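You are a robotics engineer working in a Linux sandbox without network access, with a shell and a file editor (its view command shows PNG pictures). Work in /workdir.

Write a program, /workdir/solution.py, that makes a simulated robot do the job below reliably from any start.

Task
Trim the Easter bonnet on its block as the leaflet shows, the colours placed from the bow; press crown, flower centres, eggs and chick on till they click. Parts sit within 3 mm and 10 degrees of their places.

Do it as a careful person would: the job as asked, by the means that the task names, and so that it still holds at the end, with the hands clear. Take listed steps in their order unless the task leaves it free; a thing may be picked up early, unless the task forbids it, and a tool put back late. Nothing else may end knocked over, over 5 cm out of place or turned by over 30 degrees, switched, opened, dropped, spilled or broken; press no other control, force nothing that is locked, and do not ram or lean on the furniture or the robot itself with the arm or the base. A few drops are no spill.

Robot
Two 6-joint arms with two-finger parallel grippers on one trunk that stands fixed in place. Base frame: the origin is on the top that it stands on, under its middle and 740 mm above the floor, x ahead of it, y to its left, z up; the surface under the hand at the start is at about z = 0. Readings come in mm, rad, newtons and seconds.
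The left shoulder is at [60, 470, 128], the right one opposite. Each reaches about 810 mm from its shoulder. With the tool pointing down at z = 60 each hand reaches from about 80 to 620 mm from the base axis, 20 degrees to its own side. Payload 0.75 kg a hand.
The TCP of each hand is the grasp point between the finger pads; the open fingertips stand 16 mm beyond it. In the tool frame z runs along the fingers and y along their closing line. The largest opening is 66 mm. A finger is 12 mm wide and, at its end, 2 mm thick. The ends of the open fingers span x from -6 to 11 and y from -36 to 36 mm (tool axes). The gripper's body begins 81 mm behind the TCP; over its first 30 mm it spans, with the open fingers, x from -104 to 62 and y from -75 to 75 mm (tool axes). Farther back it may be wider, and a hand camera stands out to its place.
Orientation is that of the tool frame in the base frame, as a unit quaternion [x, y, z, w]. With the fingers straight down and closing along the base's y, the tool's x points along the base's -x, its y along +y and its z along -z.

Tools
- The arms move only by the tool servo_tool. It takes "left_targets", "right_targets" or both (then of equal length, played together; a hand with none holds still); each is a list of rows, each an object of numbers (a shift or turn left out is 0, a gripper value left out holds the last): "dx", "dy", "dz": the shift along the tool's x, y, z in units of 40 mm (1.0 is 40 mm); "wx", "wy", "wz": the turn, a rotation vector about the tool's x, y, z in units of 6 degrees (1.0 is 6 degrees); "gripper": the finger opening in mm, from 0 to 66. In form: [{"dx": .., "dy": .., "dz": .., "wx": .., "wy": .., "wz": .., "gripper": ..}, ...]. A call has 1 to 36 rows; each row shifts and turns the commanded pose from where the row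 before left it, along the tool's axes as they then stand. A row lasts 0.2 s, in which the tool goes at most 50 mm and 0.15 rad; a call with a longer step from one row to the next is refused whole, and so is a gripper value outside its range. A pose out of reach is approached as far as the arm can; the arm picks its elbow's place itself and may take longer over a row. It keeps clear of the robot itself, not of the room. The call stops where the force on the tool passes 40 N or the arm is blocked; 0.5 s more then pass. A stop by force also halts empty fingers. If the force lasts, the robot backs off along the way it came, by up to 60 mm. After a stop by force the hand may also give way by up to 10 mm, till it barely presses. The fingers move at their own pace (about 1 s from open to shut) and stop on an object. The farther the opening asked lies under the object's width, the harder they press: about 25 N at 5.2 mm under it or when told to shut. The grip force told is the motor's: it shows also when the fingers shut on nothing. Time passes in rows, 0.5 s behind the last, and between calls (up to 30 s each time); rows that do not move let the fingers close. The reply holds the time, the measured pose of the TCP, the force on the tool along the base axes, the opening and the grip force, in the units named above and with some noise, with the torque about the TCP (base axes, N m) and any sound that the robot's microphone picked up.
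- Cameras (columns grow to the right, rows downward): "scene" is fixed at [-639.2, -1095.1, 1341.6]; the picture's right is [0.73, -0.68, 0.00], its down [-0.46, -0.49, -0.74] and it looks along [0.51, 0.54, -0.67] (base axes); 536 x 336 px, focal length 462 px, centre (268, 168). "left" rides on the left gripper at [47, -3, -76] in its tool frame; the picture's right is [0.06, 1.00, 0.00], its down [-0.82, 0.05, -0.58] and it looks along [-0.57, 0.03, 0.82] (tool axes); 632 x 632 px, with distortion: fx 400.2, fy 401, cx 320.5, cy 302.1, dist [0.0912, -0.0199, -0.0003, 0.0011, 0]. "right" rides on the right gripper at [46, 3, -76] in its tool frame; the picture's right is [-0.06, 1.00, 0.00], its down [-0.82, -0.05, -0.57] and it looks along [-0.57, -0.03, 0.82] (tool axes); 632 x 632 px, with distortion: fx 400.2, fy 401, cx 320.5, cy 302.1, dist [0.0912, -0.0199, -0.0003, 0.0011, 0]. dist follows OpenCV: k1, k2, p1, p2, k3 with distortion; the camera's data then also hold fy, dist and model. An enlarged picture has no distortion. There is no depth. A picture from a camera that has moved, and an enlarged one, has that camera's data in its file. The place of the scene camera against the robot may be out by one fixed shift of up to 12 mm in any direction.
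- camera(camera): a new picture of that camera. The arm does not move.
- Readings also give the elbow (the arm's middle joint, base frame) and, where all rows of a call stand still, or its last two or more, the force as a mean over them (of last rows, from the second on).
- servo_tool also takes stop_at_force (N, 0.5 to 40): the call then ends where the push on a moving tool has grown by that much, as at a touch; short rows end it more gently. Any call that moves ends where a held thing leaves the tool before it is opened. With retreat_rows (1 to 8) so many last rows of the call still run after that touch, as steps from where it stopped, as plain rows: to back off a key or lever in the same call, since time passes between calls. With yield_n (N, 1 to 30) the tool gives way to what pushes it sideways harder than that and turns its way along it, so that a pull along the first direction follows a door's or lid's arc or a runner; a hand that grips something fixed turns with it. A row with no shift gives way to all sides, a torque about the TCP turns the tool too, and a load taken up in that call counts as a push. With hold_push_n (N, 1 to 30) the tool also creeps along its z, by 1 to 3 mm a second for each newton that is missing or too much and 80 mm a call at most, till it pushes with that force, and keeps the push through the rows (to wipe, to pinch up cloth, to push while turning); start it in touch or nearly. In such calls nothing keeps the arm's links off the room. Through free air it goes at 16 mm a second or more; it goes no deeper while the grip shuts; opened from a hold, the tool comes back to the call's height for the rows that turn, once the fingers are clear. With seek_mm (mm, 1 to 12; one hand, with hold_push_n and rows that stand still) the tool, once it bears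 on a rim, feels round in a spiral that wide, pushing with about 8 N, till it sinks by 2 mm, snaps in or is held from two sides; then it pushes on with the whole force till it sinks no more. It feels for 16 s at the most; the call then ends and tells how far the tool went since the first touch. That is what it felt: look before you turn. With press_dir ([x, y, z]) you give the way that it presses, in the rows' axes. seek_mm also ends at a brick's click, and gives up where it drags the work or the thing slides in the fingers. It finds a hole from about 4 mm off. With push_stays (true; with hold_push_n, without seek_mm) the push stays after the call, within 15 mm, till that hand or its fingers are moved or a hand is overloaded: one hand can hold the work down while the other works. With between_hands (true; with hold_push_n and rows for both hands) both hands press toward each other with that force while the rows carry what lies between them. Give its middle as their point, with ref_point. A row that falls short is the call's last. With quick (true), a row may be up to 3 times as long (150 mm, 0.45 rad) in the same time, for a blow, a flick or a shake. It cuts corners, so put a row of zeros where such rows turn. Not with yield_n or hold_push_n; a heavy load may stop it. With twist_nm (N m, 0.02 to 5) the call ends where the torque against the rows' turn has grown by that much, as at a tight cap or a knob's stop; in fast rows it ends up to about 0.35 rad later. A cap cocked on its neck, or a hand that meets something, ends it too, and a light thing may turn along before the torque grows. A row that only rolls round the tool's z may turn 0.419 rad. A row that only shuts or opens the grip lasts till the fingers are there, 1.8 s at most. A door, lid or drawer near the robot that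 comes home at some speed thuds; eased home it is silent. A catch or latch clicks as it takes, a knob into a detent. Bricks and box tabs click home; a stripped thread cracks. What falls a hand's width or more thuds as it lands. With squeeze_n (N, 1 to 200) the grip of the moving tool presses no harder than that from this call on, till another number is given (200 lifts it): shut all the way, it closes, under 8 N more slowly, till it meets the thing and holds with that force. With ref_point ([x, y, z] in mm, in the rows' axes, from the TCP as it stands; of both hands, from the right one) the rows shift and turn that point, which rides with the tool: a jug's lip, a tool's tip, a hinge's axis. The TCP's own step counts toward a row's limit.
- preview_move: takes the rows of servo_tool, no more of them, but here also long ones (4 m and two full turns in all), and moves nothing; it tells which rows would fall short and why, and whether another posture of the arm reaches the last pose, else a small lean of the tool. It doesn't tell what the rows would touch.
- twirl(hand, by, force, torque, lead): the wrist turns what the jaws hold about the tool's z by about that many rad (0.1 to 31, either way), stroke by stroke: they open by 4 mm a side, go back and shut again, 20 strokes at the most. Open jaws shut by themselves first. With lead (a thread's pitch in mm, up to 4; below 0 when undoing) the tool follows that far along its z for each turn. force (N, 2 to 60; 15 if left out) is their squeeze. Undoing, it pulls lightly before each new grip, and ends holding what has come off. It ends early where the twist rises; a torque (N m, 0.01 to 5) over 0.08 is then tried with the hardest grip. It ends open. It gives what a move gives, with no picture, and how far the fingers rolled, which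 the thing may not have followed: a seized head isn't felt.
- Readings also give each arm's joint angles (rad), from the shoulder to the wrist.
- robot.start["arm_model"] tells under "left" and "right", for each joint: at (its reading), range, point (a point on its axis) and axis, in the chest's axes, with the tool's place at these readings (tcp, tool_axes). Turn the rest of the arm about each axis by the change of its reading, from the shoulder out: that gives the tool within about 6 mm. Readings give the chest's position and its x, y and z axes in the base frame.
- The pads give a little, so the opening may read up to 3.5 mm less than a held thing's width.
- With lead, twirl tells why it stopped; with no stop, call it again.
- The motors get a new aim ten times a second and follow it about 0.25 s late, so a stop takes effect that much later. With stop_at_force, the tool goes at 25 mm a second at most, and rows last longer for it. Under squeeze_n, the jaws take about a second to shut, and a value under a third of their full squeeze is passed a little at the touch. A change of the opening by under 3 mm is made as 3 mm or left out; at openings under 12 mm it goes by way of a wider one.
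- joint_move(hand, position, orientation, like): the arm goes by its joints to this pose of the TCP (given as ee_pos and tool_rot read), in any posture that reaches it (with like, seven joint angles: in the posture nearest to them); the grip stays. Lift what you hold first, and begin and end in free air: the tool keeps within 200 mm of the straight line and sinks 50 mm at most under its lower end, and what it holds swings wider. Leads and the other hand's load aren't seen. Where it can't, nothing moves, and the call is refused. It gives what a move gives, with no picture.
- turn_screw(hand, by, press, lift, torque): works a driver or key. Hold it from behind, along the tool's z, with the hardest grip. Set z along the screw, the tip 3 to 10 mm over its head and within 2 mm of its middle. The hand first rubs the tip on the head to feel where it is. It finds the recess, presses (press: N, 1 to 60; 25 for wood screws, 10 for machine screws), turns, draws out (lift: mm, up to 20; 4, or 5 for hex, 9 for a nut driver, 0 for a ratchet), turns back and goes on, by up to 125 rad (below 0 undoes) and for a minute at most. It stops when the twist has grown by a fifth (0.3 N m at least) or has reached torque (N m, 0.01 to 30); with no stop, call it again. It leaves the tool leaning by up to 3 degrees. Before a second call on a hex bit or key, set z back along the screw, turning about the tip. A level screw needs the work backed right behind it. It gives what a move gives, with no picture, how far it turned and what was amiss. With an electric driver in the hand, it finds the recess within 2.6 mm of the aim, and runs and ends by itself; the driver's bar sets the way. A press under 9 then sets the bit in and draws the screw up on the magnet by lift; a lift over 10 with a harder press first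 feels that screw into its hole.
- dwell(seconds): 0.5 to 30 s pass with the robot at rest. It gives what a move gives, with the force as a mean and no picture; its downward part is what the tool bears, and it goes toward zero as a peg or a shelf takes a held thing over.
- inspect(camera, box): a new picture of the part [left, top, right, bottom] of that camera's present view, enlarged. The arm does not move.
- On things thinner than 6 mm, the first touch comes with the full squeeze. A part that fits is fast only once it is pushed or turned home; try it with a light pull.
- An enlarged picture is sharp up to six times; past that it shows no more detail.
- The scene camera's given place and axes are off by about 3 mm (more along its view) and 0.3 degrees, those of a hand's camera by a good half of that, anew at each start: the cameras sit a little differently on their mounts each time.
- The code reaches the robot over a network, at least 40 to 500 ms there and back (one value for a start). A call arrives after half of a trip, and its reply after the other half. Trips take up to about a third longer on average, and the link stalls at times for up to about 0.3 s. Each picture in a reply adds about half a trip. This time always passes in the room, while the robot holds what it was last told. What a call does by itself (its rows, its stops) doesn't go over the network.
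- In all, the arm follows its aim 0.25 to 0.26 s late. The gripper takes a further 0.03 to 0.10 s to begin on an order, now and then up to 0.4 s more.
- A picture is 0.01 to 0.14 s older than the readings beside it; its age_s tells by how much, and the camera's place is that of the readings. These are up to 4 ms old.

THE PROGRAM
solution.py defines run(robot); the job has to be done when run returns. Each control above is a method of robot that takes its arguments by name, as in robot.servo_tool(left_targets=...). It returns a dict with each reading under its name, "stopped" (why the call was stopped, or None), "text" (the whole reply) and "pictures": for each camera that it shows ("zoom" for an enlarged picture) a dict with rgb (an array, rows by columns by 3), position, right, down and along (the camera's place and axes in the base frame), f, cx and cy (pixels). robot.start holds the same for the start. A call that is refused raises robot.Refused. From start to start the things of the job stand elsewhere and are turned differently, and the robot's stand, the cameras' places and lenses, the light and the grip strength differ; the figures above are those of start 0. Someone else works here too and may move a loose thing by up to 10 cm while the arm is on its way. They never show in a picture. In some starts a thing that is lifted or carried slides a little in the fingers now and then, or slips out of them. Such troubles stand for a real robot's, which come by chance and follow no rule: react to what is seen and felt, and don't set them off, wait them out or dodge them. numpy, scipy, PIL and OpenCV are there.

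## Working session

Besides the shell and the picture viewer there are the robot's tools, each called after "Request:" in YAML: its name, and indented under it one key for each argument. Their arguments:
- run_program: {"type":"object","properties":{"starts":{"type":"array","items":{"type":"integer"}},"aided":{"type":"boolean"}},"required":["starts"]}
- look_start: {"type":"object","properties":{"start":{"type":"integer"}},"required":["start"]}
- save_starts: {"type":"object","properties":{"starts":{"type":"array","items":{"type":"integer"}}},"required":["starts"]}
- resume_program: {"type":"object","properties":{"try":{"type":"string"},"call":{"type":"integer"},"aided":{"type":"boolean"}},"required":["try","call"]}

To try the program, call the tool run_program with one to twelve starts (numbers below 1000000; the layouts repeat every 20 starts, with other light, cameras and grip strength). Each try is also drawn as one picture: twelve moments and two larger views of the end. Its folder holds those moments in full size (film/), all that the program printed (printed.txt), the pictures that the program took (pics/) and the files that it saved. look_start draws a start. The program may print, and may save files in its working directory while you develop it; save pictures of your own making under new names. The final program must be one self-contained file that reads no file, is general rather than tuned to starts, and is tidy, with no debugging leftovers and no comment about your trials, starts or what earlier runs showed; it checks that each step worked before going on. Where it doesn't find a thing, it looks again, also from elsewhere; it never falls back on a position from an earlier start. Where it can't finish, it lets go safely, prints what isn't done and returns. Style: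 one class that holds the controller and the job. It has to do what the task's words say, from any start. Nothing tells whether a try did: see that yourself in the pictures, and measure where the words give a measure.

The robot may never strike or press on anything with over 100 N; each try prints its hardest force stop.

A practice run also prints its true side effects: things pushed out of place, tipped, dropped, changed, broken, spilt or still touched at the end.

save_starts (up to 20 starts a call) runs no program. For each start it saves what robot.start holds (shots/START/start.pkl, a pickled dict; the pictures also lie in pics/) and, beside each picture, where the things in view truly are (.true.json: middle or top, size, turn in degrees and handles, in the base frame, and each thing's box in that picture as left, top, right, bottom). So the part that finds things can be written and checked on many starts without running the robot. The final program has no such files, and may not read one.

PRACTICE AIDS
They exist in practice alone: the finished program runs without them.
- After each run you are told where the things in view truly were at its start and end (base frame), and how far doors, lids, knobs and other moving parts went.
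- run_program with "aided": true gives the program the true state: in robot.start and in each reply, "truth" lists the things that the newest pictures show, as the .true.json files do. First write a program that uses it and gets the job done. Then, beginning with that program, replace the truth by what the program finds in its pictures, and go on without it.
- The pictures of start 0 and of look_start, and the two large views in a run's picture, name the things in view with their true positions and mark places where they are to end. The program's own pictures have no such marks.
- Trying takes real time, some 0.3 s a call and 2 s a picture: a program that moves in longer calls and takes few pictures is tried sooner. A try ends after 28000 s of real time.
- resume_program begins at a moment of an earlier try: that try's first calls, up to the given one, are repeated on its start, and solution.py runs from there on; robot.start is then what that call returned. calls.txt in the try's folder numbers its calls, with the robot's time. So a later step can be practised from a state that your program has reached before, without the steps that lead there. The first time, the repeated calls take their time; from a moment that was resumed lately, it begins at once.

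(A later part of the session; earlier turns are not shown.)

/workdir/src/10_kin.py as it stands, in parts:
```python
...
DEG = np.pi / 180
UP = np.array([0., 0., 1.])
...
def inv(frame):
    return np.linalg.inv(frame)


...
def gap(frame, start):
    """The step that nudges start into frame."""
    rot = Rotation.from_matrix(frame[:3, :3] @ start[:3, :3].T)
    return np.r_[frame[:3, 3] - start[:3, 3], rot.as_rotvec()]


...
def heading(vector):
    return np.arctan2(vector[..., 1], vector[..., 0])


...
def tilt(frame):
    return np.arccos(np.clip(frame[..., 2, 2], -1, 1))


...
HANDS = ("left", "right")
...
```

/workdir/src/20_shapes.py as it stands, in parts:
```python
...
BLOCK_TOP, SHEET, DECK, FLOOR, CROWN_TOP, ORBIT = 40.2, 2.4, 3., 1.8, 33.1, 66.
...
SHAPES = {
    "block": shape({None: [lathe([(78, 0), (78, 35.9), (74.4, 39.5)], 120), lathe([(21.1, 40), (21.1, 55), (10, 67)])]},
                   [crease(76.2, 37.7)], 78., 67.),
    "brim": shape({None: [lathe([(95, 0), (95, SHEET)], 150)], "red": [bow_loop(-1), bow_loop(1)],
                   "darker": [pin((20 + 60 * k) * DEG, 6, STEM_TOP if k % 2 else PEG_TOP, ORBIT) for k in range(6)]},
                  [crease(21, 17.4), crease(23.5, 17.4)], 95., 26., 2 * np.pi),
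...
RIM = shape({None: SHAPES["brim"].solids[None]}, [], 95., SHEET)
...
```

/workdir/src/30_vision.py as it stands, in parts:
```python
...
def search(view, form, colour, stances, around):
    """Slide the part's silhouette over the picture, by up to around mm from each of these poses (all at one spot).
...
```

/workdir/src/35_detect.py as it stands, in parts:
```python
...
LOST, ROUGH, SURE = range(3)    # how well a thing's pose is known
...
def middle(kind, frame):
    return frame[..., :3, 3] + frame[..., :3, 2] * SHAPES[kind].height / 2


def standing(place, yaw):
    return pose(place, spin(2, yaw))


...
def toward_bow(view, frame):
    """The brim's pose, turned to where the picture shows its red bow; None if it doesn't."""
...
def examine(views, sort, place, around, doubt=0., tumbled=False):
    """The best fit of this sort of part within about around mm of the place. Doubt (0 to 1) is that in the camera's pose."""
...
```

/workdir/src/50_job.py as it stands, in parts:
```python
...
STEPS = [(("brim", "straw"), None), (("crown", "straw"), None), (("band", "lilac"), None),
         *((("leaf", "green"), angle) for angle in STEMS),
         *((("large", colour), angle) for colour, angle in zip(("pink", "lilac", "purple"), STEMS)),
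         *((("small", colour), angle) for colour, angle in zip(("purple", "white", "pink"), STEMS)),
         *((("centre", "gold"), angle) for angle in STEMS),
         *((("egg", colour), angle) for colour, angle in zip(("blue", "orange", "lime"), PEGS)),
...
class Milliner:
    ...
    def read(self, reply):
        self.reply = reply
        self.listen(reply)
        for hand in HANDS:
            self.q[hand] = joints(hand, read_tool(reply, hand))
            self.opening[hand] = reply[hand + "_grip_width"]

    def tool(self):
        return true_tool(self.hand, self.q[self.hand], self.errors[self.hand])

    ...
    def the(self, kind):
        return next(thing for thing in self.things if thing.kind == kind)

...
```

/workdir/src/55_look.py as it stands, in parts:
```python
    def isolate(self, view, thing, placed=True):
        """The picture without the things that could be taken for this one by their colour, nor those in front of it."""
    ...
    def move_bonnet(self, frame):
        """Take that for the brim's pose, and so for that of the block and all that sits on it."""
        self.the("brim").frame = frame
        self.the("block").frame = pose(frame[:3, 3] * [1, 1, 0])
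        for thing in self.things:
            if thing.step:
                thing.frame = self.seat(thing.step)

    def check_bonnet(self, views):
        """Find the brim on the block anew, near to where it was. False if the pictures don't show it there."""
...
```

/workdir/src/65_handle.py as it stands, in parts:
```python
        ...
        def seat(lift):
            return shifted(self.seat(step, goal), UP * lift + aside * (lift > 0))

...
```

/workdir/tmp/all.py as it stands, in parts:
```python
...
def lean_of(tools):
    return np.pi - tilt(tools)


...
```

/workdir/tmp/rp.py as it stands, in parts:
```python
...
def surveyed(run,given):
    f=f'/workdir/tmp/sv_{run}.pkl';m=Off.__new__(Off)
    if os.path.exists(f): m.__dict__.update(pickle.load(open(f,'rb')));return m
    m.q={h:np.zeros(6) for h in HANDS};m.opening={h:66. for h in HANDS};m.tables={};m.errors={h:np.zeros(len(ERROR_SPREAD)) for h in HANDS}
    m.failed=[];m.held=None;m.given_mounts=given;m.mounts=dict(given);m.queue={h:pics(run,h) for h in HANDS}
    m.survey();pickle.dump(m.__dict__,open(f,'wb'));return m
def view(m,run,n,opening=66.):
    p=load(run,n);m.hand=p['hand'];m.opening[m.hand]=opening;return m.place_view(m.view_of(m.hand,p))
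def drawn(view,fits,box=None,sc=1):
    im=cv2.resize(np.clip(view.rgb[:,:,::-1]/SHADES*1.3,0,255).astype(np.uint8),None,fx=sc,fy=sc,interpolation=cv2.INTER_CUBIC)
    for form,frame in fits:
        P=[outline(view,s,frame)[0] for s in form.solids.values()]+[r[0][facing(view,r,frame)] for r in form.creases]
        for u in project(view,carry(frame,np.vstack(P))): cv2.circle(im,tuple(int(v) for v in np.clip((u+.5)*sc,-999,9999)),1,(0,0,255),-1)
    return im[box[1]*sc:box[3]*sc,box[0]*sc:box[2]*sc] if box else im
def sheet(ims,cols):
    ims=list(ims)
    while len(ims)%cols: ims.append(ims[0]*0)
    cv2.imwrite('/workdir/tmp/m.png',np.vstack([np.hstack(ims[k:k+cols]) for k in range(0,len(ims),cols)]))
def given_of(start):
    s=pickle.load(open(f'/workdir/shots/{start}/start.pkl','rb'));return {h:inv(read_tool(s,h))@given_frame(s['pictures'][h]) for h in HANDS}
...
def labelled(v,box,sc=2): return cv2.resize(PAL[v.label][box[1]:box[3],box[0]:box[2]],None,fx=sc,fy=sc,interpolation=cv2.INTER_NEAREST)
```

View /workdir/runs/076_start218/film.png

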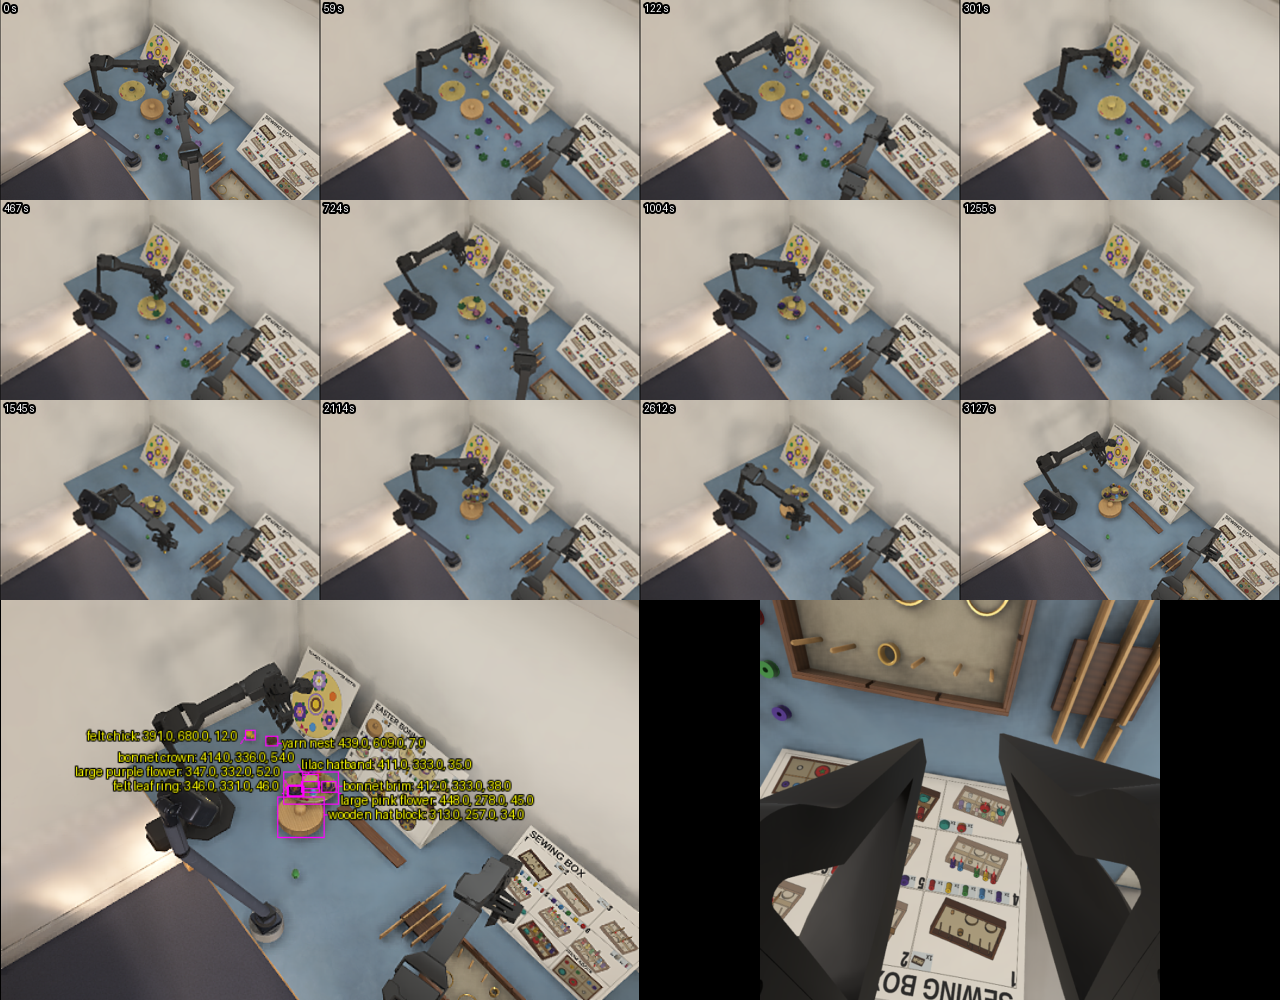

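View /workdir/runs/076_start219/film.png

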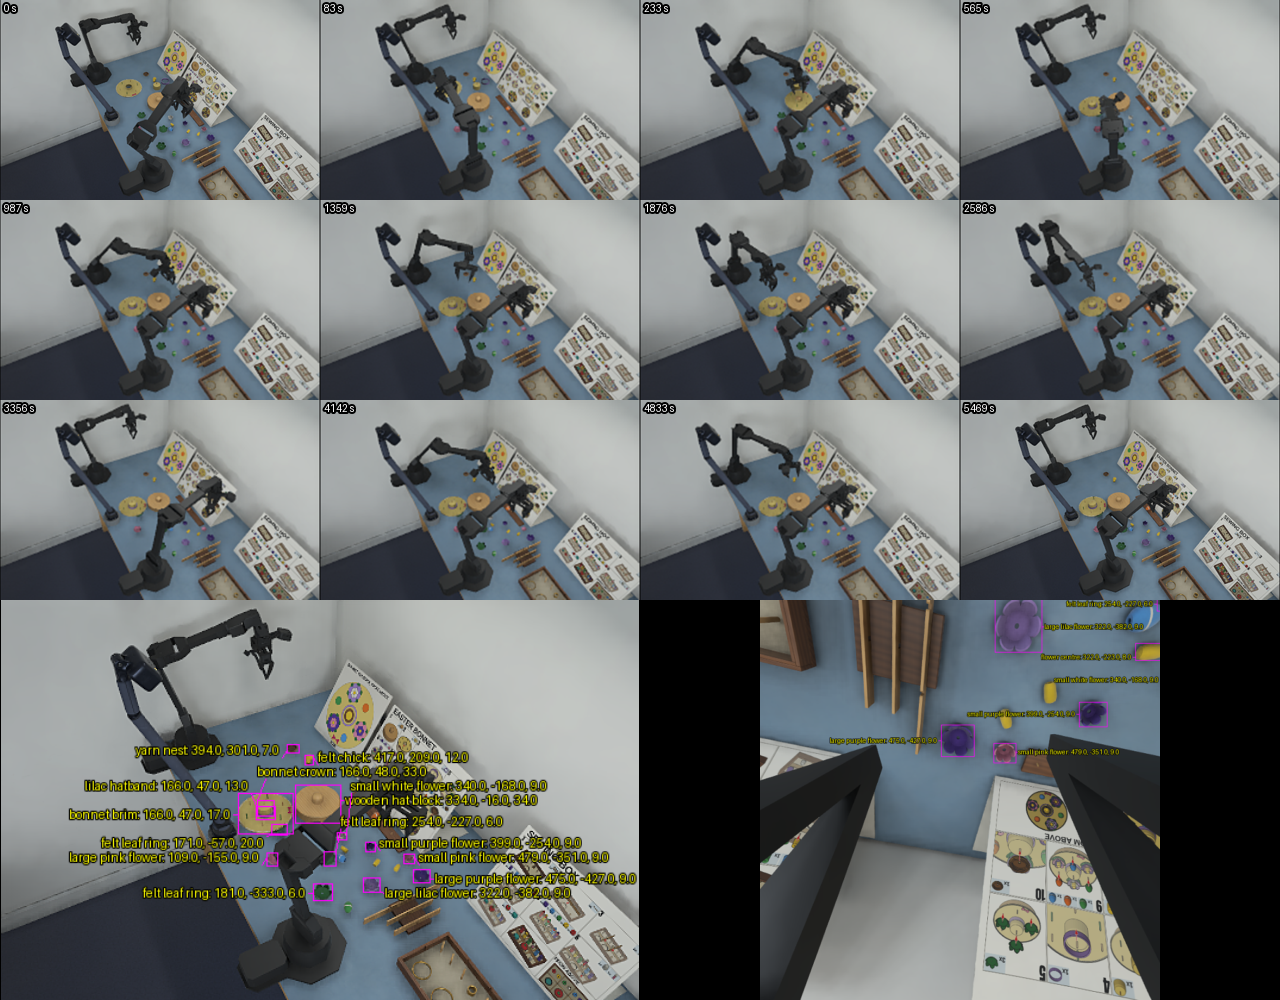

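```bash
cd /workdir; cat tmp/pt.py; cat mont.py; cat tmp/zm.py; head -c 1500 runs/076_start218/calls.txt; ls runs/076_start218 runs/076_start218/film
```

```text
# list the pictures of an unaided run with their time
import sys,glob,re
run=sys.argv[1];a,b=map(float,sys.argv[2:4])
cam=[l.split() for l in open(f'runs/{run}/calls.txt') if 'camera' in l]
P=sorted([f for f in glob.glob(f'runs/{run}/pics/*.png') if not f.split('/')[-1].startswith('000')],key=lambda f:int(f.split('/')[-1].split('_')[0]))
if len(P)!=len(cam): print('mismatch',len(P),len(cam),file=sys.stderr)
for c,f in zip(cam,P):
    if a<=float(c[1])<=b: print(f); print(c[0],c[1],f.split('/')[-1],file=sys.stderr,end='; ')
import sys,cv2,numpy as np,glob
# usage: mont.py cols scale files...
cols=int(sys.argv[1]); sc=float(sys.argv[2]); fs=sys.argv[3:]
ims=[]
for f in fs:
    im=cv2.imread(f); im=cv2.resize(im,None,fx=sc,fy=sc,interpolation=cv2.INTER_CUBIC if sc>1 else cv2.INTER_AREA)
    cv2.putText(im,f.split('/')[-1][:-4],(4,16),0,0.5,(0,0,255),1,cv2.LINE_AA); ims.append(im)
H=max(i.shape[0] for i in ims);W=max(i.shape[1] for i in ims)
rows=(len(ims)+cols-1)//cols
M=np.zeros((rows*H,cols*W,3),np.uint8)
for k,i in enumerate(ims): M[k//cols*H:k//cols*H+i.shape[0],k%cols*W:k%cols*W+i.shape[1]]=i
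cv2.imwrite('/workdir/tmp/m.png',M)
import sys,cv2,numpy as np,glob
run=sys.argv[1];x0,y0,x1,y1,sc,cols=map(int,sys.argv[2].split(','));ims=[]
for n in sys.argv[3:]:
    f=glob.glob(f'runs/{run}/pics/{int(n):03d}_*.png')[0]
    im=cv2.resize(cv2.imread(f)[y0:y1,x0:x1],None,fx=sc,fy=sc,interpolation=cv2.INTER_CUBIC);cv2.putText(im,n,(2,14),0,.5,(0,0,255));ims.append(im)
while len(ims)%cols: ims.append(ims[0]*0)
cv2.imwrite('tmp/m.png',np.vstack([np.hstack(ims[k:k+cols]) for k in range(0,len(ims),cols)]))
1 1.8 s joint_move
2 3.2 s joint_move
3 4.8 s servo_tool
4 4.9 s camera
5 7.8 s servo_tool
6 7.8 s camera
7 10.5 s servo_tool
8 10.6 s camera
9 16.9 s servo_tool
10 17.0 s camera
11 23.5 s servo_tool
12 23.6 s camera
13 31.4 s servo_tool
14 31.5 s camera
15 34.6 s servo_tool
16 34.7 s camera
17 42.6 s servo_tool
18 47.6 s servo_tool
19 47.7 s camera
20 53.4 s servo_tool
21 53.5 s camera
22 55.9 s servo_tool
23 56.0 s camera
24 59.1 s servo_tool
25 59.2 s camera
26 66.1 s servo_tool
27 66.2 s camera
28 70.2 s servo_tool
29 73.2 s servo_tool
30 73.2 s camera
31 76.1 s servo_tool
32 76.2 s camera
33 78.9 s servo_tool
34 78.9 s camera
35 85.2 s servo_tool
36 85.3 s camera
37 91.8 s servo_tool
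38 91.9 s camera
39 99.8 s servo_tool
40 99.8 s camera
41 103.1 s servo_tool
42 103.2 s camera
43 111.1 s servo_tool
44 116.1 s servo_tool
45 116.2 s camera
46 121.9 s servo_tool
47 122.0 s camera
48 124.4 s servo_tool
49 124.5 s camera
50 127.6 s servo_tool
51 127.7 s camera
52 134.7 s servo_tool
53 134.7 s camera
54 138.8 s servo_tool
55 170.2 s servo_tool
56 173.6 s servo_tool
57 173.7 s camera
58 177.3 s servo_tool
59 178.9 s servo_tool
60 181.4 s servo_tool
61 183.8 s servo_tool
62 183.8 s camera
63 186.9 s servo_tool
64 187.7 s servo_tool
65 189.1 s servo_tool
66 189.2 s camera
67 191.1 s servo_tool
68 193.4 s servo_tool
69 193.5 s camera
70 199.4 s servo_tool
71 199.5 s camera
72 201.5 s servo_tool
73 202.9 s servo_tool
74 203.0 s camera
75 204.6 s servo_tool
76 206.2 s servo_tool
77 runs/076_start218:
calls.txt
film
film.png
pics
printed.txt
solution.py

runs/076_start218/film:
00_0s.png
01_59s.png
02_122s.png
03_301s.png
04_467s.png
05_724s.png
06_1004s.png
07_1255s.png
08_1545s.png
09_2114s.png
10_2612s.png
11_3127s.png
```

```bash
cd /workdir && python mont.py 7 0.36 $(python tmp/pt.py 076_start219 215 440)
```

```text
85 224.1 108_left.png; 92 236.0 116_left.png; 95 245.8 120_left.png; 103 261.1 129_left.png; 107 266.5 133_left.png; 110 270.1 136_left.png; 112 275.3 139_left.png; 115 278.8 142_left.png; 127 301.6 155_left.png; 134 315.6 163_left.png; 137 320.4 166_left.png; 144 330.9 174_left.png; 157 351.1 188_left.png; 167 371.7 199_left.png; 172 377.1 204_left.png; 175 380.9 208_left.png; 177 386.7 210_left.png; 180 390.9 213_left.png; 192 412.0 226_left.png; 197 426.2 232_left.png; 200 431.0 235_left.png; 
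```

View /workdir/tmp/m.png

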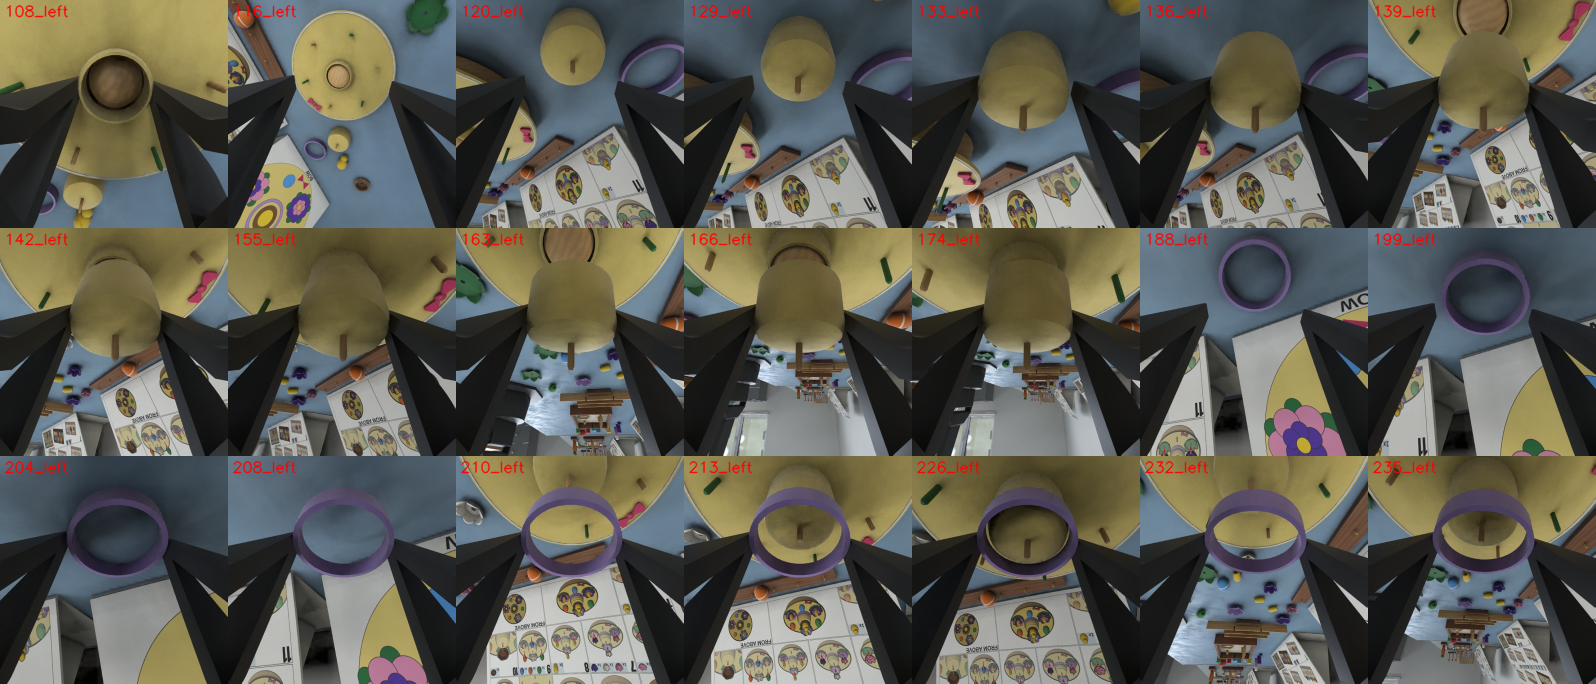

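```bash
cd /workdir && python mont.py 5 0.5 $(python tmp/pt.py 076_start219 405 560); awk '$2>395 && $2<520' runs/076_start219/calls.txt | tr '\n' ';'
```

```text
183 396.7 s servo_tool;184 399.1 s servo_tool;185 401.5 s servo_tool;186 403.9 s servo_tool;187 406.2 s servo_tool;188 408.6 s servo_tool;189 410.2 s servo_tool;190 411.2 s servo_tool;191 411.9 s servo_tool;192 412.0 s camera;193 415.2 s servo_tool;194 416.1 s servo_tool;195 419.4 s servo_tool;196 426.1 s servo_tool;197 426.2 s camera;198 429.5 s servo_tool;199 430.9 s servo_tool;200 431.0 s camera;201 432.7 s servo_tool;202 434.3 s servo_tool;203 436.7 s servo_tool;204 439.0 s servo_tool;205 441.4 s servo_tool;206 443.8 s servo_tool;207 445.4 s servo_tool;208 446.1 s servo_tool;209 446.2 s camera;210 449.1 s servo_tool;211 450.1 s servo_tool;212 453.1 s servo_tool;213 458.5 s servo_tool;214 458.6 s camera;215 464.9 s servo_tool;216 464.9 s camera;217 466.5 s servo_tool;218 468.1 s servo_tool;219 469.7 s servo_tool;220 470.7 s servo_tool;221 471.6 s servo_tool;222 473.0 s servo_tool;223 474.2 s servo_tool;224 476.8 s servo_tool;225 481.3 s servo_tool;226 481.4 s camera;227 489.4 s servo_tool;228 492.1 s servo_tool;229 492.2 s camera;230 496.0 s servo_tool;231 496.0 s camera;232 504.1 s servo_tool;233 506.9 s servo_tool;234 506.9 s camera;235 514.9 s servo_tool;192 412.0 226_left.png; 197 426.2 232_left.png; 200 431.0 235_left.png; 209 446.2 244_left.png; 214 458.6 250_left.png; 216 464.9 252_left.png; 226 481.4 263_left.png; 229 492.2 266_left.png; 231 496.0 268_left.png; 234 506.9 272_left.png; 238 524.0 276_left.png; 241 539.9 280_left.png; 243 544.7 282_left.png; 246 553.6 285_left.png; 
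```

View /workdir/tmp/m.png

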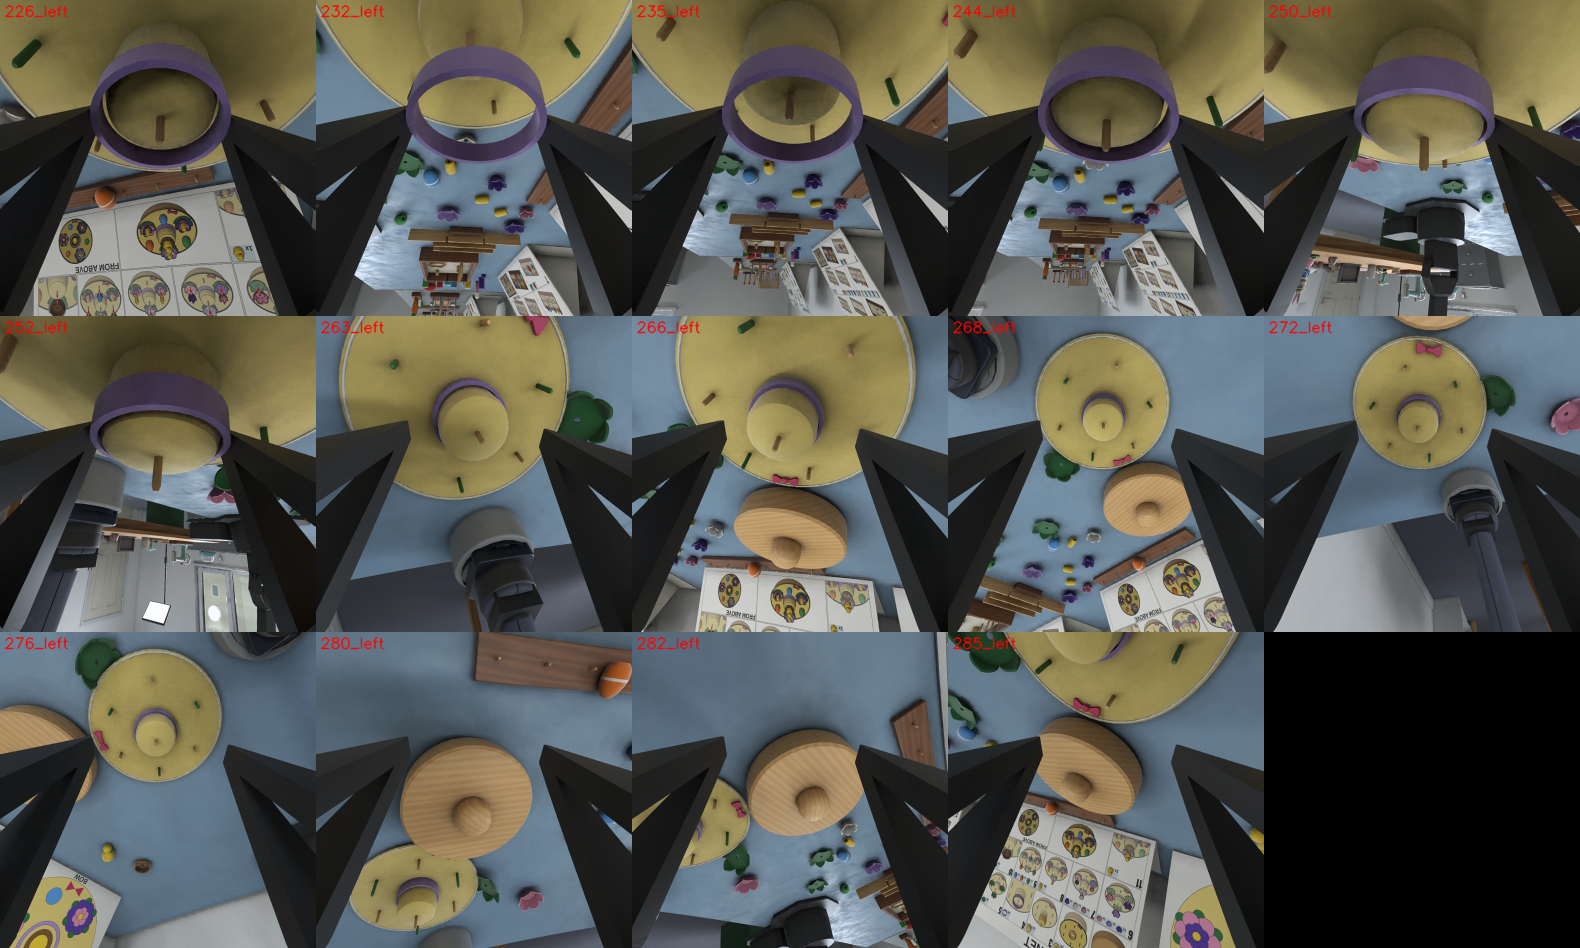

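```bash
cd /workdir && python mont.py 9 0.28 $(python tmp/pt.py 076_start218 1545 2114)
```

```text
748 1554.8 806_left.png; 751 1558.8 809_left.png; 753 1566.7 811_left.png; 756 1570.5 814_left.png; 762 1581.0 820_left.png; 773 1598.1 831_left.png; 775 1604.4 833_left.png; 779 1628.3 838_right.png; 783 1634.2 842_right.png; 787 1639.3 846_right.png; 790 1644.8 849_right.png; 793 1661.8 852_right.png; 804 1694.3 863_left.png; 809 1702.4 868_left.png; 812 1707.5 871_left.png; 816 1714.7 876_left.png; 818 1720.2 878_left.png; 821 1724.3 881_left.png; 830 1742.5 890_left.png; 844 1762.2 904_left.png; 847 1776.1 907_left.png; 851 1798.2 911_left.png; 855 1804.0 915_left.png; 862 1813.0 923_left.png; 865 1817.9 926_left.png; 869 1841.6 930_left.png; 877 1854.8 938_left.png; 879 1862.3 940_left.png; 881 1872.5 942_left.png; 886 1880.8 947_left.png; 889 1884.9 950_left.png; 892 1889.7 953_left.png; 895 1906.1 957_left.png; 903 1924.7 965_left.png; 908 1932.8 970_left.png; 917 1944.5 979_left.png; 920 1950.1 982_left.png; 922 1956.7 984_left.png; 925 1960.6 987_left.png; 933 1974.1 995_left.png; 952 1999.7 1014_left.png; 954 2006.0 1017_left.png; 956 2014.4 1019_left.png; 963 2027.3 1026_left.png; 967 2033.1 1030_left.png; 972 2042.4 1035_left.png; 974 2045.7 1037_left.png; 977 2049.9 1040_left.png; 979 2057.2 1042_left.png; 988 2076.9 1051_left.png; 991 2088.0 1054_left.png; 993 2093.1 1056_left.png; 995 2100.7 1058_left.png; 997 2108.0 1060_left.png; 1000 2113.7 1064_left.png; 
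```

View /workdir/tmp/m.png

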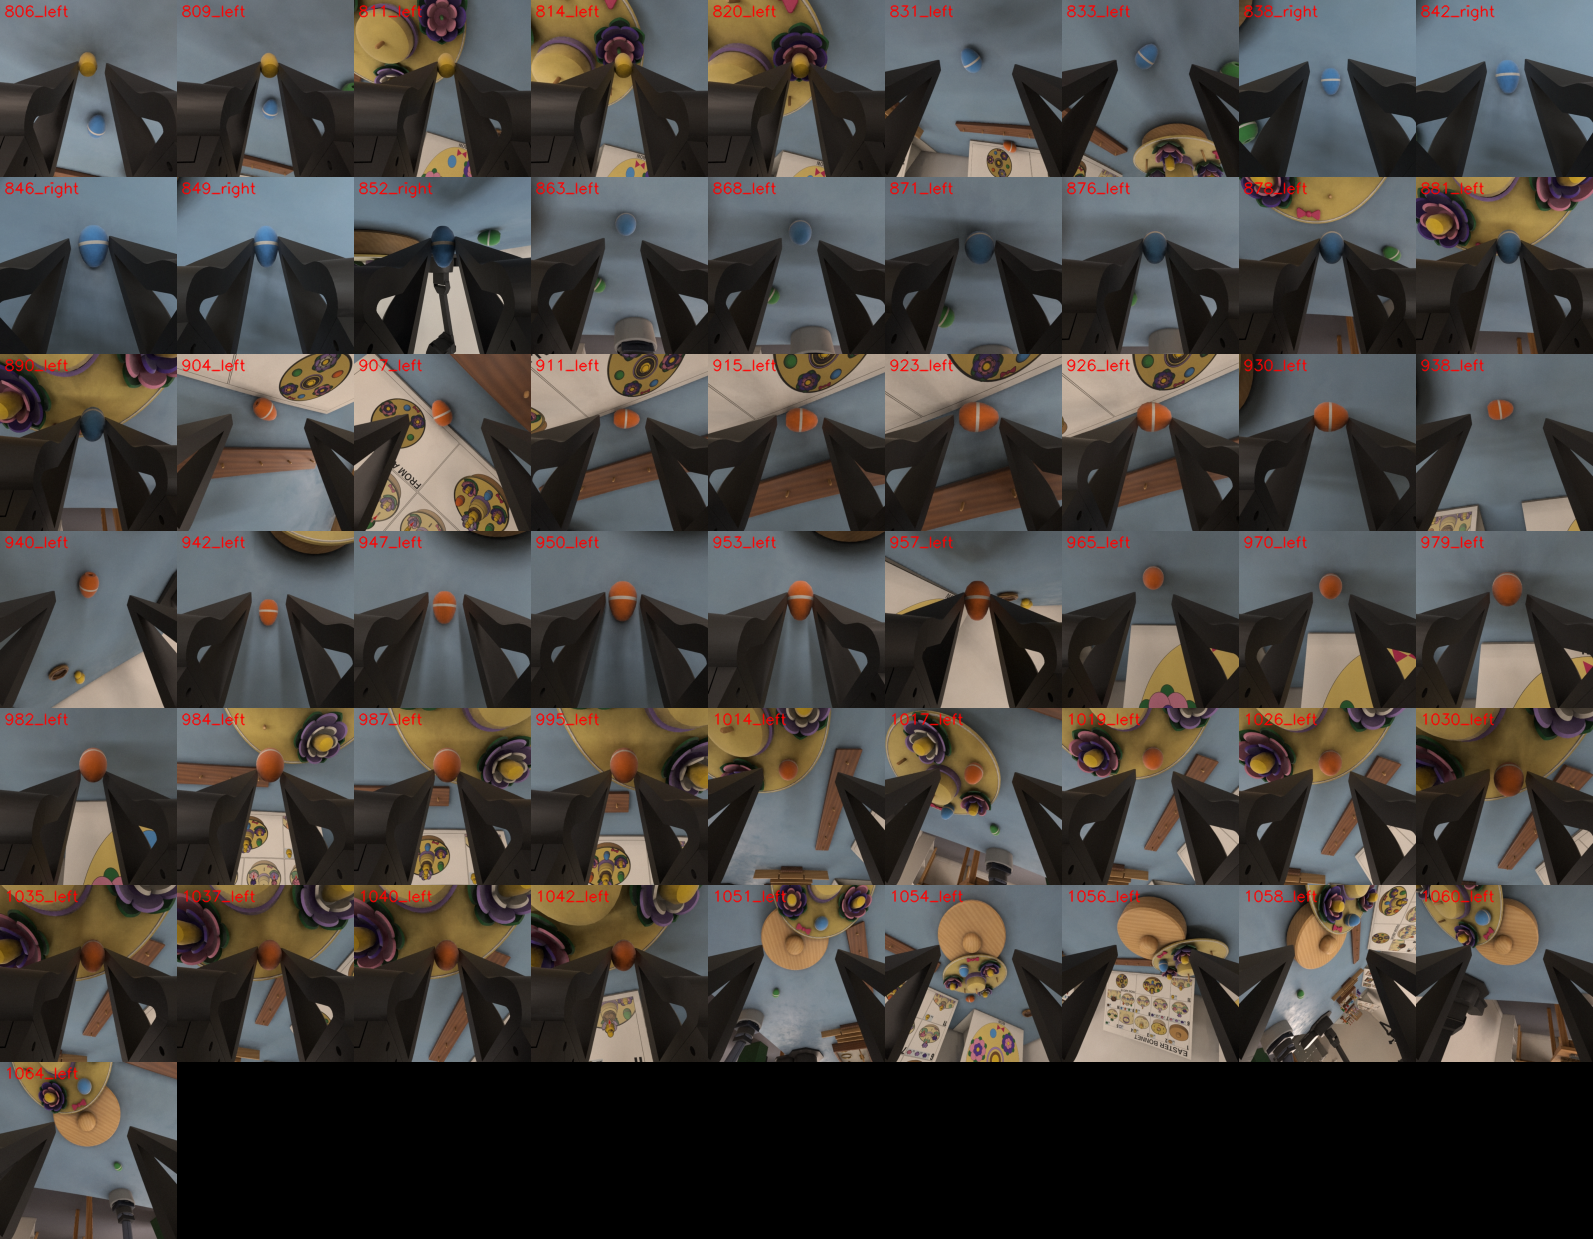

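```bash
cd /workdir && python mont.py 4 0.63 runs/076_start218/pics/{987,995,1014,1017,1019,1026,1030,1035}_left.png; awk '$2>1955 && $2<2080' runs/076_start218/calls.txt | tr '\n' ';'; cat src/10_kin.py | sed -n 1,20p
```

```text
921 1956.6 s servo_tool;922 1956.7 s camera;923 1959.1 s servo_tool;924 1960.5 s servo_tool;925 1960.6 s camera;926 1962.6 s servo_tool;927 1964.2 s servo_tool;928 1966.6 s servo_tool;929 1969.0 s servo_tool;930 1971.4 s servo_tool;931 1973.2 s servo_tool;932 1974.0 s servo_tool;933 1974.1 s camera;934 1976.3 s servo_tool;935 1977.2 s servo_tool;936 1978.0 s servo_tool;937 1978.8 s servo_tool;938 1979.6 s servo_tool;939 1980.4 s servo_tool;940 1981.2 s servo_tool;941 1982.0 s servo_tool;942 1982.8 s servo_tool;943 1983.6 s servo_tool;944 1984.4 s servo_tool;945 1985.2 s servo_tool;946 1986.0 s servo_tool;947 1987.5 s servo_tool;948 1988.8 s servo_tool;949 1992.1 s servo_tool;950 1992.9 s joint_move;951 1999.6 s servo_tool;952 1999.7 s camera;953 2005.9 s servo_tool;954 2006.0 s camera;955 2014.3 s servo_tool;956 2014.4 s camera;957 2016.0 s servo_tool;958 2017.5 s servo_tool;959 2020.0 s servo_tool;960 2022.4 s servo_tool;961 2024.8 s servo_tool;962 2027.2 s servo_tool;963 2027.3 s camera;964 2030.8 s servo_tool;965 2031.6 s servo_tool;966 2033.0 s servo_tool;967 2033.1 s camera;968 2035.7 s servo_tool;969 2037.5 s servo_tool;970 2040.1 s servo_tool;971 2042.3 s servo_tool;972 2042.4 s camera;973 2045.6 s servo_tool;974 2045.7 s camera;975 2048.2 s servo_tool;976 2049.8 s servo_tool;977 2049.9 s camera;978 2057.1 s servo_tool;979 2057.2 s camera;980 2059.3 s servo_tool;981 2061.5 s servo_tool;982 2063.5 s servo_tool;983 2064.5 s servo_tool;984 2065.9 s servo_tool;985 2067.1 s servo_tool;986 2069.7 s servo_tool;987 2076.8 s servo_tool;988 2076.9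 s camera;"""Trim the Easter bonnet on its block as the leaflet shows.

Both hand cameras survey the table; the pictures give the arms' errors, the parts' poses and a map of the room.  Then the
leaflet's steps are taken in order: each part is found by fitting its shape to pictures, stood upright if need be, slipped
over its pin, and either pressed till it clicks or seen to sit right.  What is moved or dropped is searched for anew.

Lengths are in mm, angles in rad, and poses are 4 x 4 matrices in the base frame.
"""
import re
from collections import Counter
from itertools import product
from types import SimpleNamespace

import cv2
import numpy as np
from scipy.spatial.transform import Rotation

DEG = np.pi / 180
UP = np.array([0., 0., 1.])
```

View /workdir/tmp/m.png

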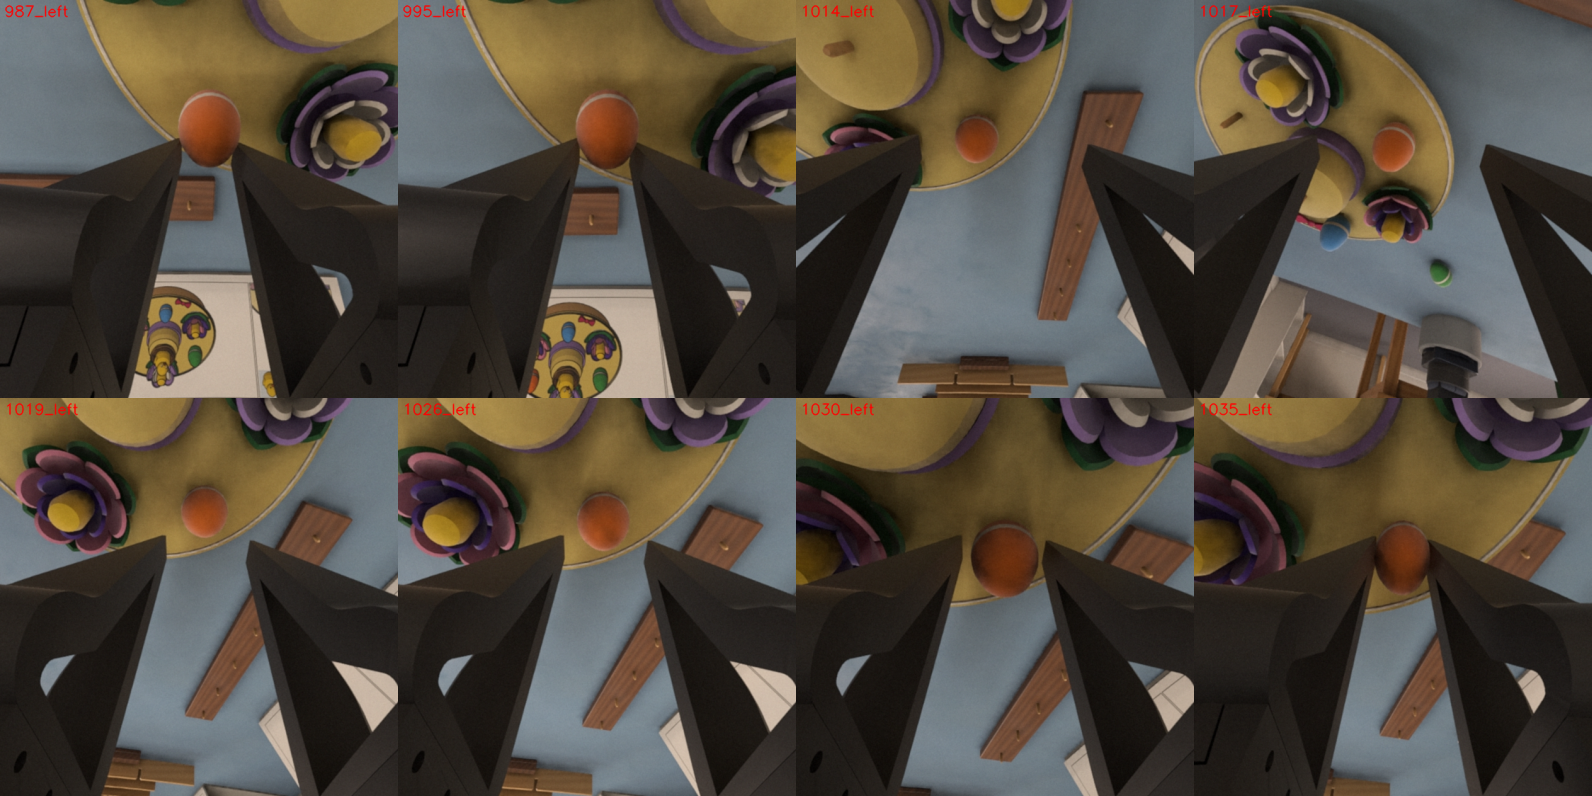

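Request:
save_starts:
  starts: [218,219,206]

```text
shots/218: start.pkl, pics/000_scene.true.json, pics/000_right.true.json, pics/000_left.true.json
shots/219: start.pkl, pics/000_scene.true.json, pics/000_right.true.json, pics/000_left.true.json
shots/206: start.pkl, pics/000_scene.true.json, pics/000_right.true.json, pics/000_left.true.json
```

```bash
cd /workdir && sed -n 262,312p src/50_job.py; sed -n 40,80p tmp/rp.py; for f in runs/06[0-9]_*/printed.txt runs/07[0-3]_*/printed.txt; do python - $f <<'EOF'
import sys,re
L=open(sys.argv[1]).read().split('\n');kind=None
for i,l in enumerate(L):
    g=re.search(r"move \(\('(\w+)'.*?\) \('(\w+)'",l)
    if g: kind=g[2]
    g=re.search(r'lowered (\S+)',l)
    if g and float(g[1])>=3.5: print(sys.argv[1].split('/')[1],kind,l[:150])
EOF
done
```

```text
            raise RuntimeError("the arm didn't get there")
        q = self.q[self.hand]
        if norm(gap(self.command[self.hand], links(self.hand, q + SAG * gravity(self.hand, q))[0])[:3]) > 6:
            self.note("DRIFT", gap(self.command[self.hand], links(self.hand, q + SAG * gravity(self.hand, q))[0])[:3])
            self.jump(goal)

    def jump(self, q):
        """Let the robot itself take the arm to these joint angles, which gives it a known aim."""
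        hand = self.hand
        aim = links(hand, q + SAG * gravity(hand, q))[0]
        like = np.insert(q * ([-1, 1, 1, -1, 1, -1] if hand == "left" else 1), 2, 0)
        self.read(self.robot.joint_move(hand=hand, position=aim[:3, 3].tolist(), like=like.tolist(),
                                        orientation=Rotation.from_matrix(aim[:3, :3]).as_quat().tolist()))
        self.command[hand] = aim
        self.adrift.discard(hand)

    def use(self, hand):
        """Let this hand do the work, with the other one out of its way."""
        if hand != self.hand:
            self.travel(lookout(self.hand, *HOME))
            self.hand = hand

    # ------------------------------------------------------------ looking

    def picture(self):
        reply = self.robot.camera(camera=self.hand)
        self.listen(reply)
        return reply["pictures"][self.hand]

    def view_of(self, hand, picture):
        view = make_view(picture, self.tables[hand])
        view.hand, view.q = hand, joints(hand, view.frame @ inv(self.given_mounts[hand]))
        return view

    def place_view(self, view):
        view.tool = true_tool(view.hand, view.q, self.errors[view.hand])
        view.frame = view.tool @ self.mounts[view.hand]
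        own = fingers(self.opening[view.hand], (0, 20, 40, 60, 85))
        view.shadow = (view.label == LABEL["dark"]) & (cv2.dilate(silhouette(view, own, view.tool), np.ones((15, 15))) == 0)
        hide(view, own, view.tool)
        return view

    def look(self):
        return self.place_view(self.view_of(self.hand, self.picture()))

    def survey(self):
        """Look the table over with both hands; from that, learn the arms' errors, the things' places and the room."""
        for self.hand in HANDS[::-1]:
            self.jump(lookout(self.hand, *HOME))
        views = []
        for self.hand in HANDS:
065_start8 centre [637 1394s l] lowered 6.39 [ 1.03  4.22  6.39 -0.54 -1.8   0.57] [-10.4, 9.5, 35.2]
065_start8 centre [655 1434s l] lowered 7.59 [ 1.66 -6.66  7.59 -2.62 -1.44  0.96] [-1.2, 0.9, 24.9]
065_start8 centre [671 1465s l] lowered 8.24 [ 1.69 -7.71  8.24 -1.29 -2.76  1.  ] [-6.7, 7.6, 28.6]
```

```bash
cd /workdir && sed -n 1,60p tmp/m1.py; cat > tmp/o1.py <<'EOF'
exec(open('/workdir/tmp/rp.py').read())
run='076_start218';m=surveyed(run,given_of(218));m.things=m.things
for t in m.things: print(t.sort,middle(t.kind,t.frame).round(1),t.known)
EOF
time python tmp/o1.py
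```

```text
import sys,glob,json,pickle,re
exec(''.join(open(f).read() for f in sorted(glob.glob('/workdir/src/*.py'))))
np.set_printoptions(precision=2,suppress=True,linewidth=200)
def pics(run,hand):
    out=[]
    for f in sorted(glob.glob(f'/workdir/runs/{run}/pics/*_{hand}.png'),key=lambda f:int(f.split('/')[-1].split('_')[0]))[1:13]:
        p=json.load(open(f[:-4]+'.json'));p['rgb']=cv2.imread(f)[:,:,::-1].copy();out.append(p)
    return out
def state(run):
    return pickle.load(open(sorted(glob.glob(f'/workdir/runs/{run}/ck_*.pkl'),key=lambda f:int(f.split('_')[-1][:-4]))[0],'rb'))
def med(run,hand):
    P=pics(run,hand);t=table_colour(P);V=[make_view(p,t) for p in P]
    return altered(V[0],rgb=np.uint16(np.median([v.rgb for v in V],0))),V
def draw(view,form,frame):
    im=np.clip(view.rgb[:,:,::-1]/SHADES*1.5,0,255).astype(np.uint8)
    for u in project(view,carry(frame,outline(view,form.solids[None],frame)[0])): cv2.circle(im,tuple(int(v+.5) for v in u),0,(0,0,255),-1)
    return im
if __name__=='__main__':
    for run in sys.argv[1:]:
        d=state(run);ims=[]
        for hand in HANDS:
            v,V=med(run,hand);print(run,hand,gap(d['mounts'][hand],d['given_mounts'][hand])[:3])
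            for m in ('given_mounts','mounts'): ims.append(draw(altered(v,frame=d[m][hand]),fingers(66),pose())[150:500])
        cv2.imwrite('/workdir/tmp/m.png',np.vstack([np.hstack(ims[:2]),np.hstack(ims[2:])]))
('large', 'pink') [362.8 -67.8   8.5] 2
('small', 'white') [114.3 132.    8.6] 2
('egg', 'orange') [529.8  35.3  10.9] 1
('brim', 'straw') [309.1 462.7  13. ] 2
('leaf', 'green') [157.5 -79.8   6.2] 2
('egg', 'lime') [168.2  87.4  10.4] 1
('small', 'purple') [170.8  -8.4   8.3] 2
('egg', 'blue') [253.9   6.3  11.2] 1
('block', 'wood') [314.3 235.   33.8] 2
('large', 'lilac') [ 379.8 -145.1    8.1] 2
('centre', 'gold') [ 296.6 -121.8    7.2] 1
('leaf', 'green') [ 235.7 -191.7    6. ] 2
('centre', 'gold') [486.7 392.4   7.5] 1
('centre', 'gold') [474.  -43.6  16.7] 1
('small', 'pink') [362.1  19.4   8.6] 2
('leaf', 'green') [243.9  74.1   6.2] 2
('large', 'purple') [344.5  94.3   8.1] 2
('crown', 'straw') [467.6 280.4  25.7] 2
('chick', 'gold') [395.4 676.4  13.1] 1
('nest', 'brown') [443.  605.2   6.2] 2
('band', 'lilac') [487.7 517.8   6.6] 2
real	0m47.481s
user	0m48.714s
sys	0m0.904s
```

```bash
cd /workdir && cat > tmp/o2.py <<'EOF'
exec(open('/workdir/tmp/rp.py').read())
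run='076_start218';m=surveyed(run,given_of(218));m.opening={h:66. for h in HANDS}
m.show=lambda *a:None
brim=m.the('brim');brim.step=STEPS[0]
brim.frame=standing([*m.the('block').frame[:2,3],BLOCK_TOP],-95*DEG)
for st in STEPS[1:16]:
    t=next(t for t in m.things if t.sort==st[0] and not t.step);t.step=st;t.known=SURE
m.move_bonnet(brim.frame)
egg=next(t for t in m.things if t.sort==('egg','orange'));step=STEPS[16]
egg.frame=m.seat(step)
v=view(m,run,1017);print(toward_bow(v,brim.frame))
for n,o in ((1014,66),(1017,66)):
    m.check_bonnet([view(m,run,n,o)]);print(brim.frame[:3,3],heading(brim.frame[:3,0])/DEG,m.seat(step)[:3,3])
m.held=egg;egg.hold=inv(view(m,run,995,25).tool)@m.seat(step)
for n in (984,987):
    m.check_bonnet([view(m,run,n,25)]);print(brim.frame[:3,3],heading(brim.frame[:3,0])/DEG,m.seat(step)[:3,3])
m.held=None;egg.frame=m.seat(step)
V=[m.isolate(view(m,run,n),egg) for n in (1014,1017)]
for dz in (0,3,6):
    f=examine(V,egg.sort,egg.frame[:3,3]+UP*dz,28,tumbled=True)
    print(f.quality,f.frame[:3,3],tilt(f.frame)/DEG,gap(f.frame,m.seat(step,f.frame))*[1,1,1,57,57,57])
sheet([drawn(v,[(SHAPES['egg'],f.frame),(RIM,brim.frame)],None,1) for v in V]+[labelled(v,(0,0,632,632),1) for v in V],2)
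for n in (995,1014,1017,1030,1035,1037,1040): print(n,view(m,run,n).tool[:3,3],lean_of(view(m,run,n).tool)/DEG)
EOF
python tmp/o2.py
```

```text
[[ -0.99  -0.14   0.   314.49]
 [  0.14  -0.99   0.   235.03]
 [  0.     0.     1.    40.2 ]
 [  0.     0.     0.     1.  ]]
bonnet 0.86 36.0 [-2.54  1.18 -0.12  0.01 -0.09  4.  ] 40.08
[311.95 236.21  40.08] -90.98345960651002 [355.23 286.03  43.16]
bonnet 0.84 117.0 [0.34 0.06 0.24 0.04 0.29 0.63] 40.32
[312.29 236.27  40.32] -90.348638924363 [355.03 286.57  43.21]
bonnet 0.6 51.0 [ 2.15 -1.41  0.18 -0.17 -0.23 -0.49] 40.49
[314.44 234.86  40.49] -90.84500111841923 [357.61 284.79  43.41]
bonnet 0.67 51.0 [ 0.07 -0.24  0.    0.15 -0.01 -7.94] 40.49
[314.51 234.62  40.49] -98.82299632335864 [364.19 278.07  43.54]
0.01985995493733051 [331.76 240.62  64.31] 98.70982419489691 [-32.42 -37.45  20.77 -55.4   81.16  -3.78]
0.0002313195174185271 [324.6  251.14  56.06] 104.7857618320548 [-39.59 -26.93  12.52 -34.72  98.34  -2.06]
0.012818592070386464 [349.06 266.4   48.2 ] 85.00581637922618 [-15.12 -11.67   4.66  46.41 -70.69  -5.24]
995 [381.59 192.4   77.84] 1.487097789350703
1014 [373.61 202.21 120.  ] 0.025839310053276977
1017 [388.75 181.99 116.33] 15.378338426670522
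1030 [360.62 186.14  66.33] 1.711457901484695
1035 [359.31 187.64  93.49] 1.4086227445222141
1037 [379.09 159.13 126.47] 3.4423499205598396
1040 [366.42 188.53  97.63] 10.544923032186151
```

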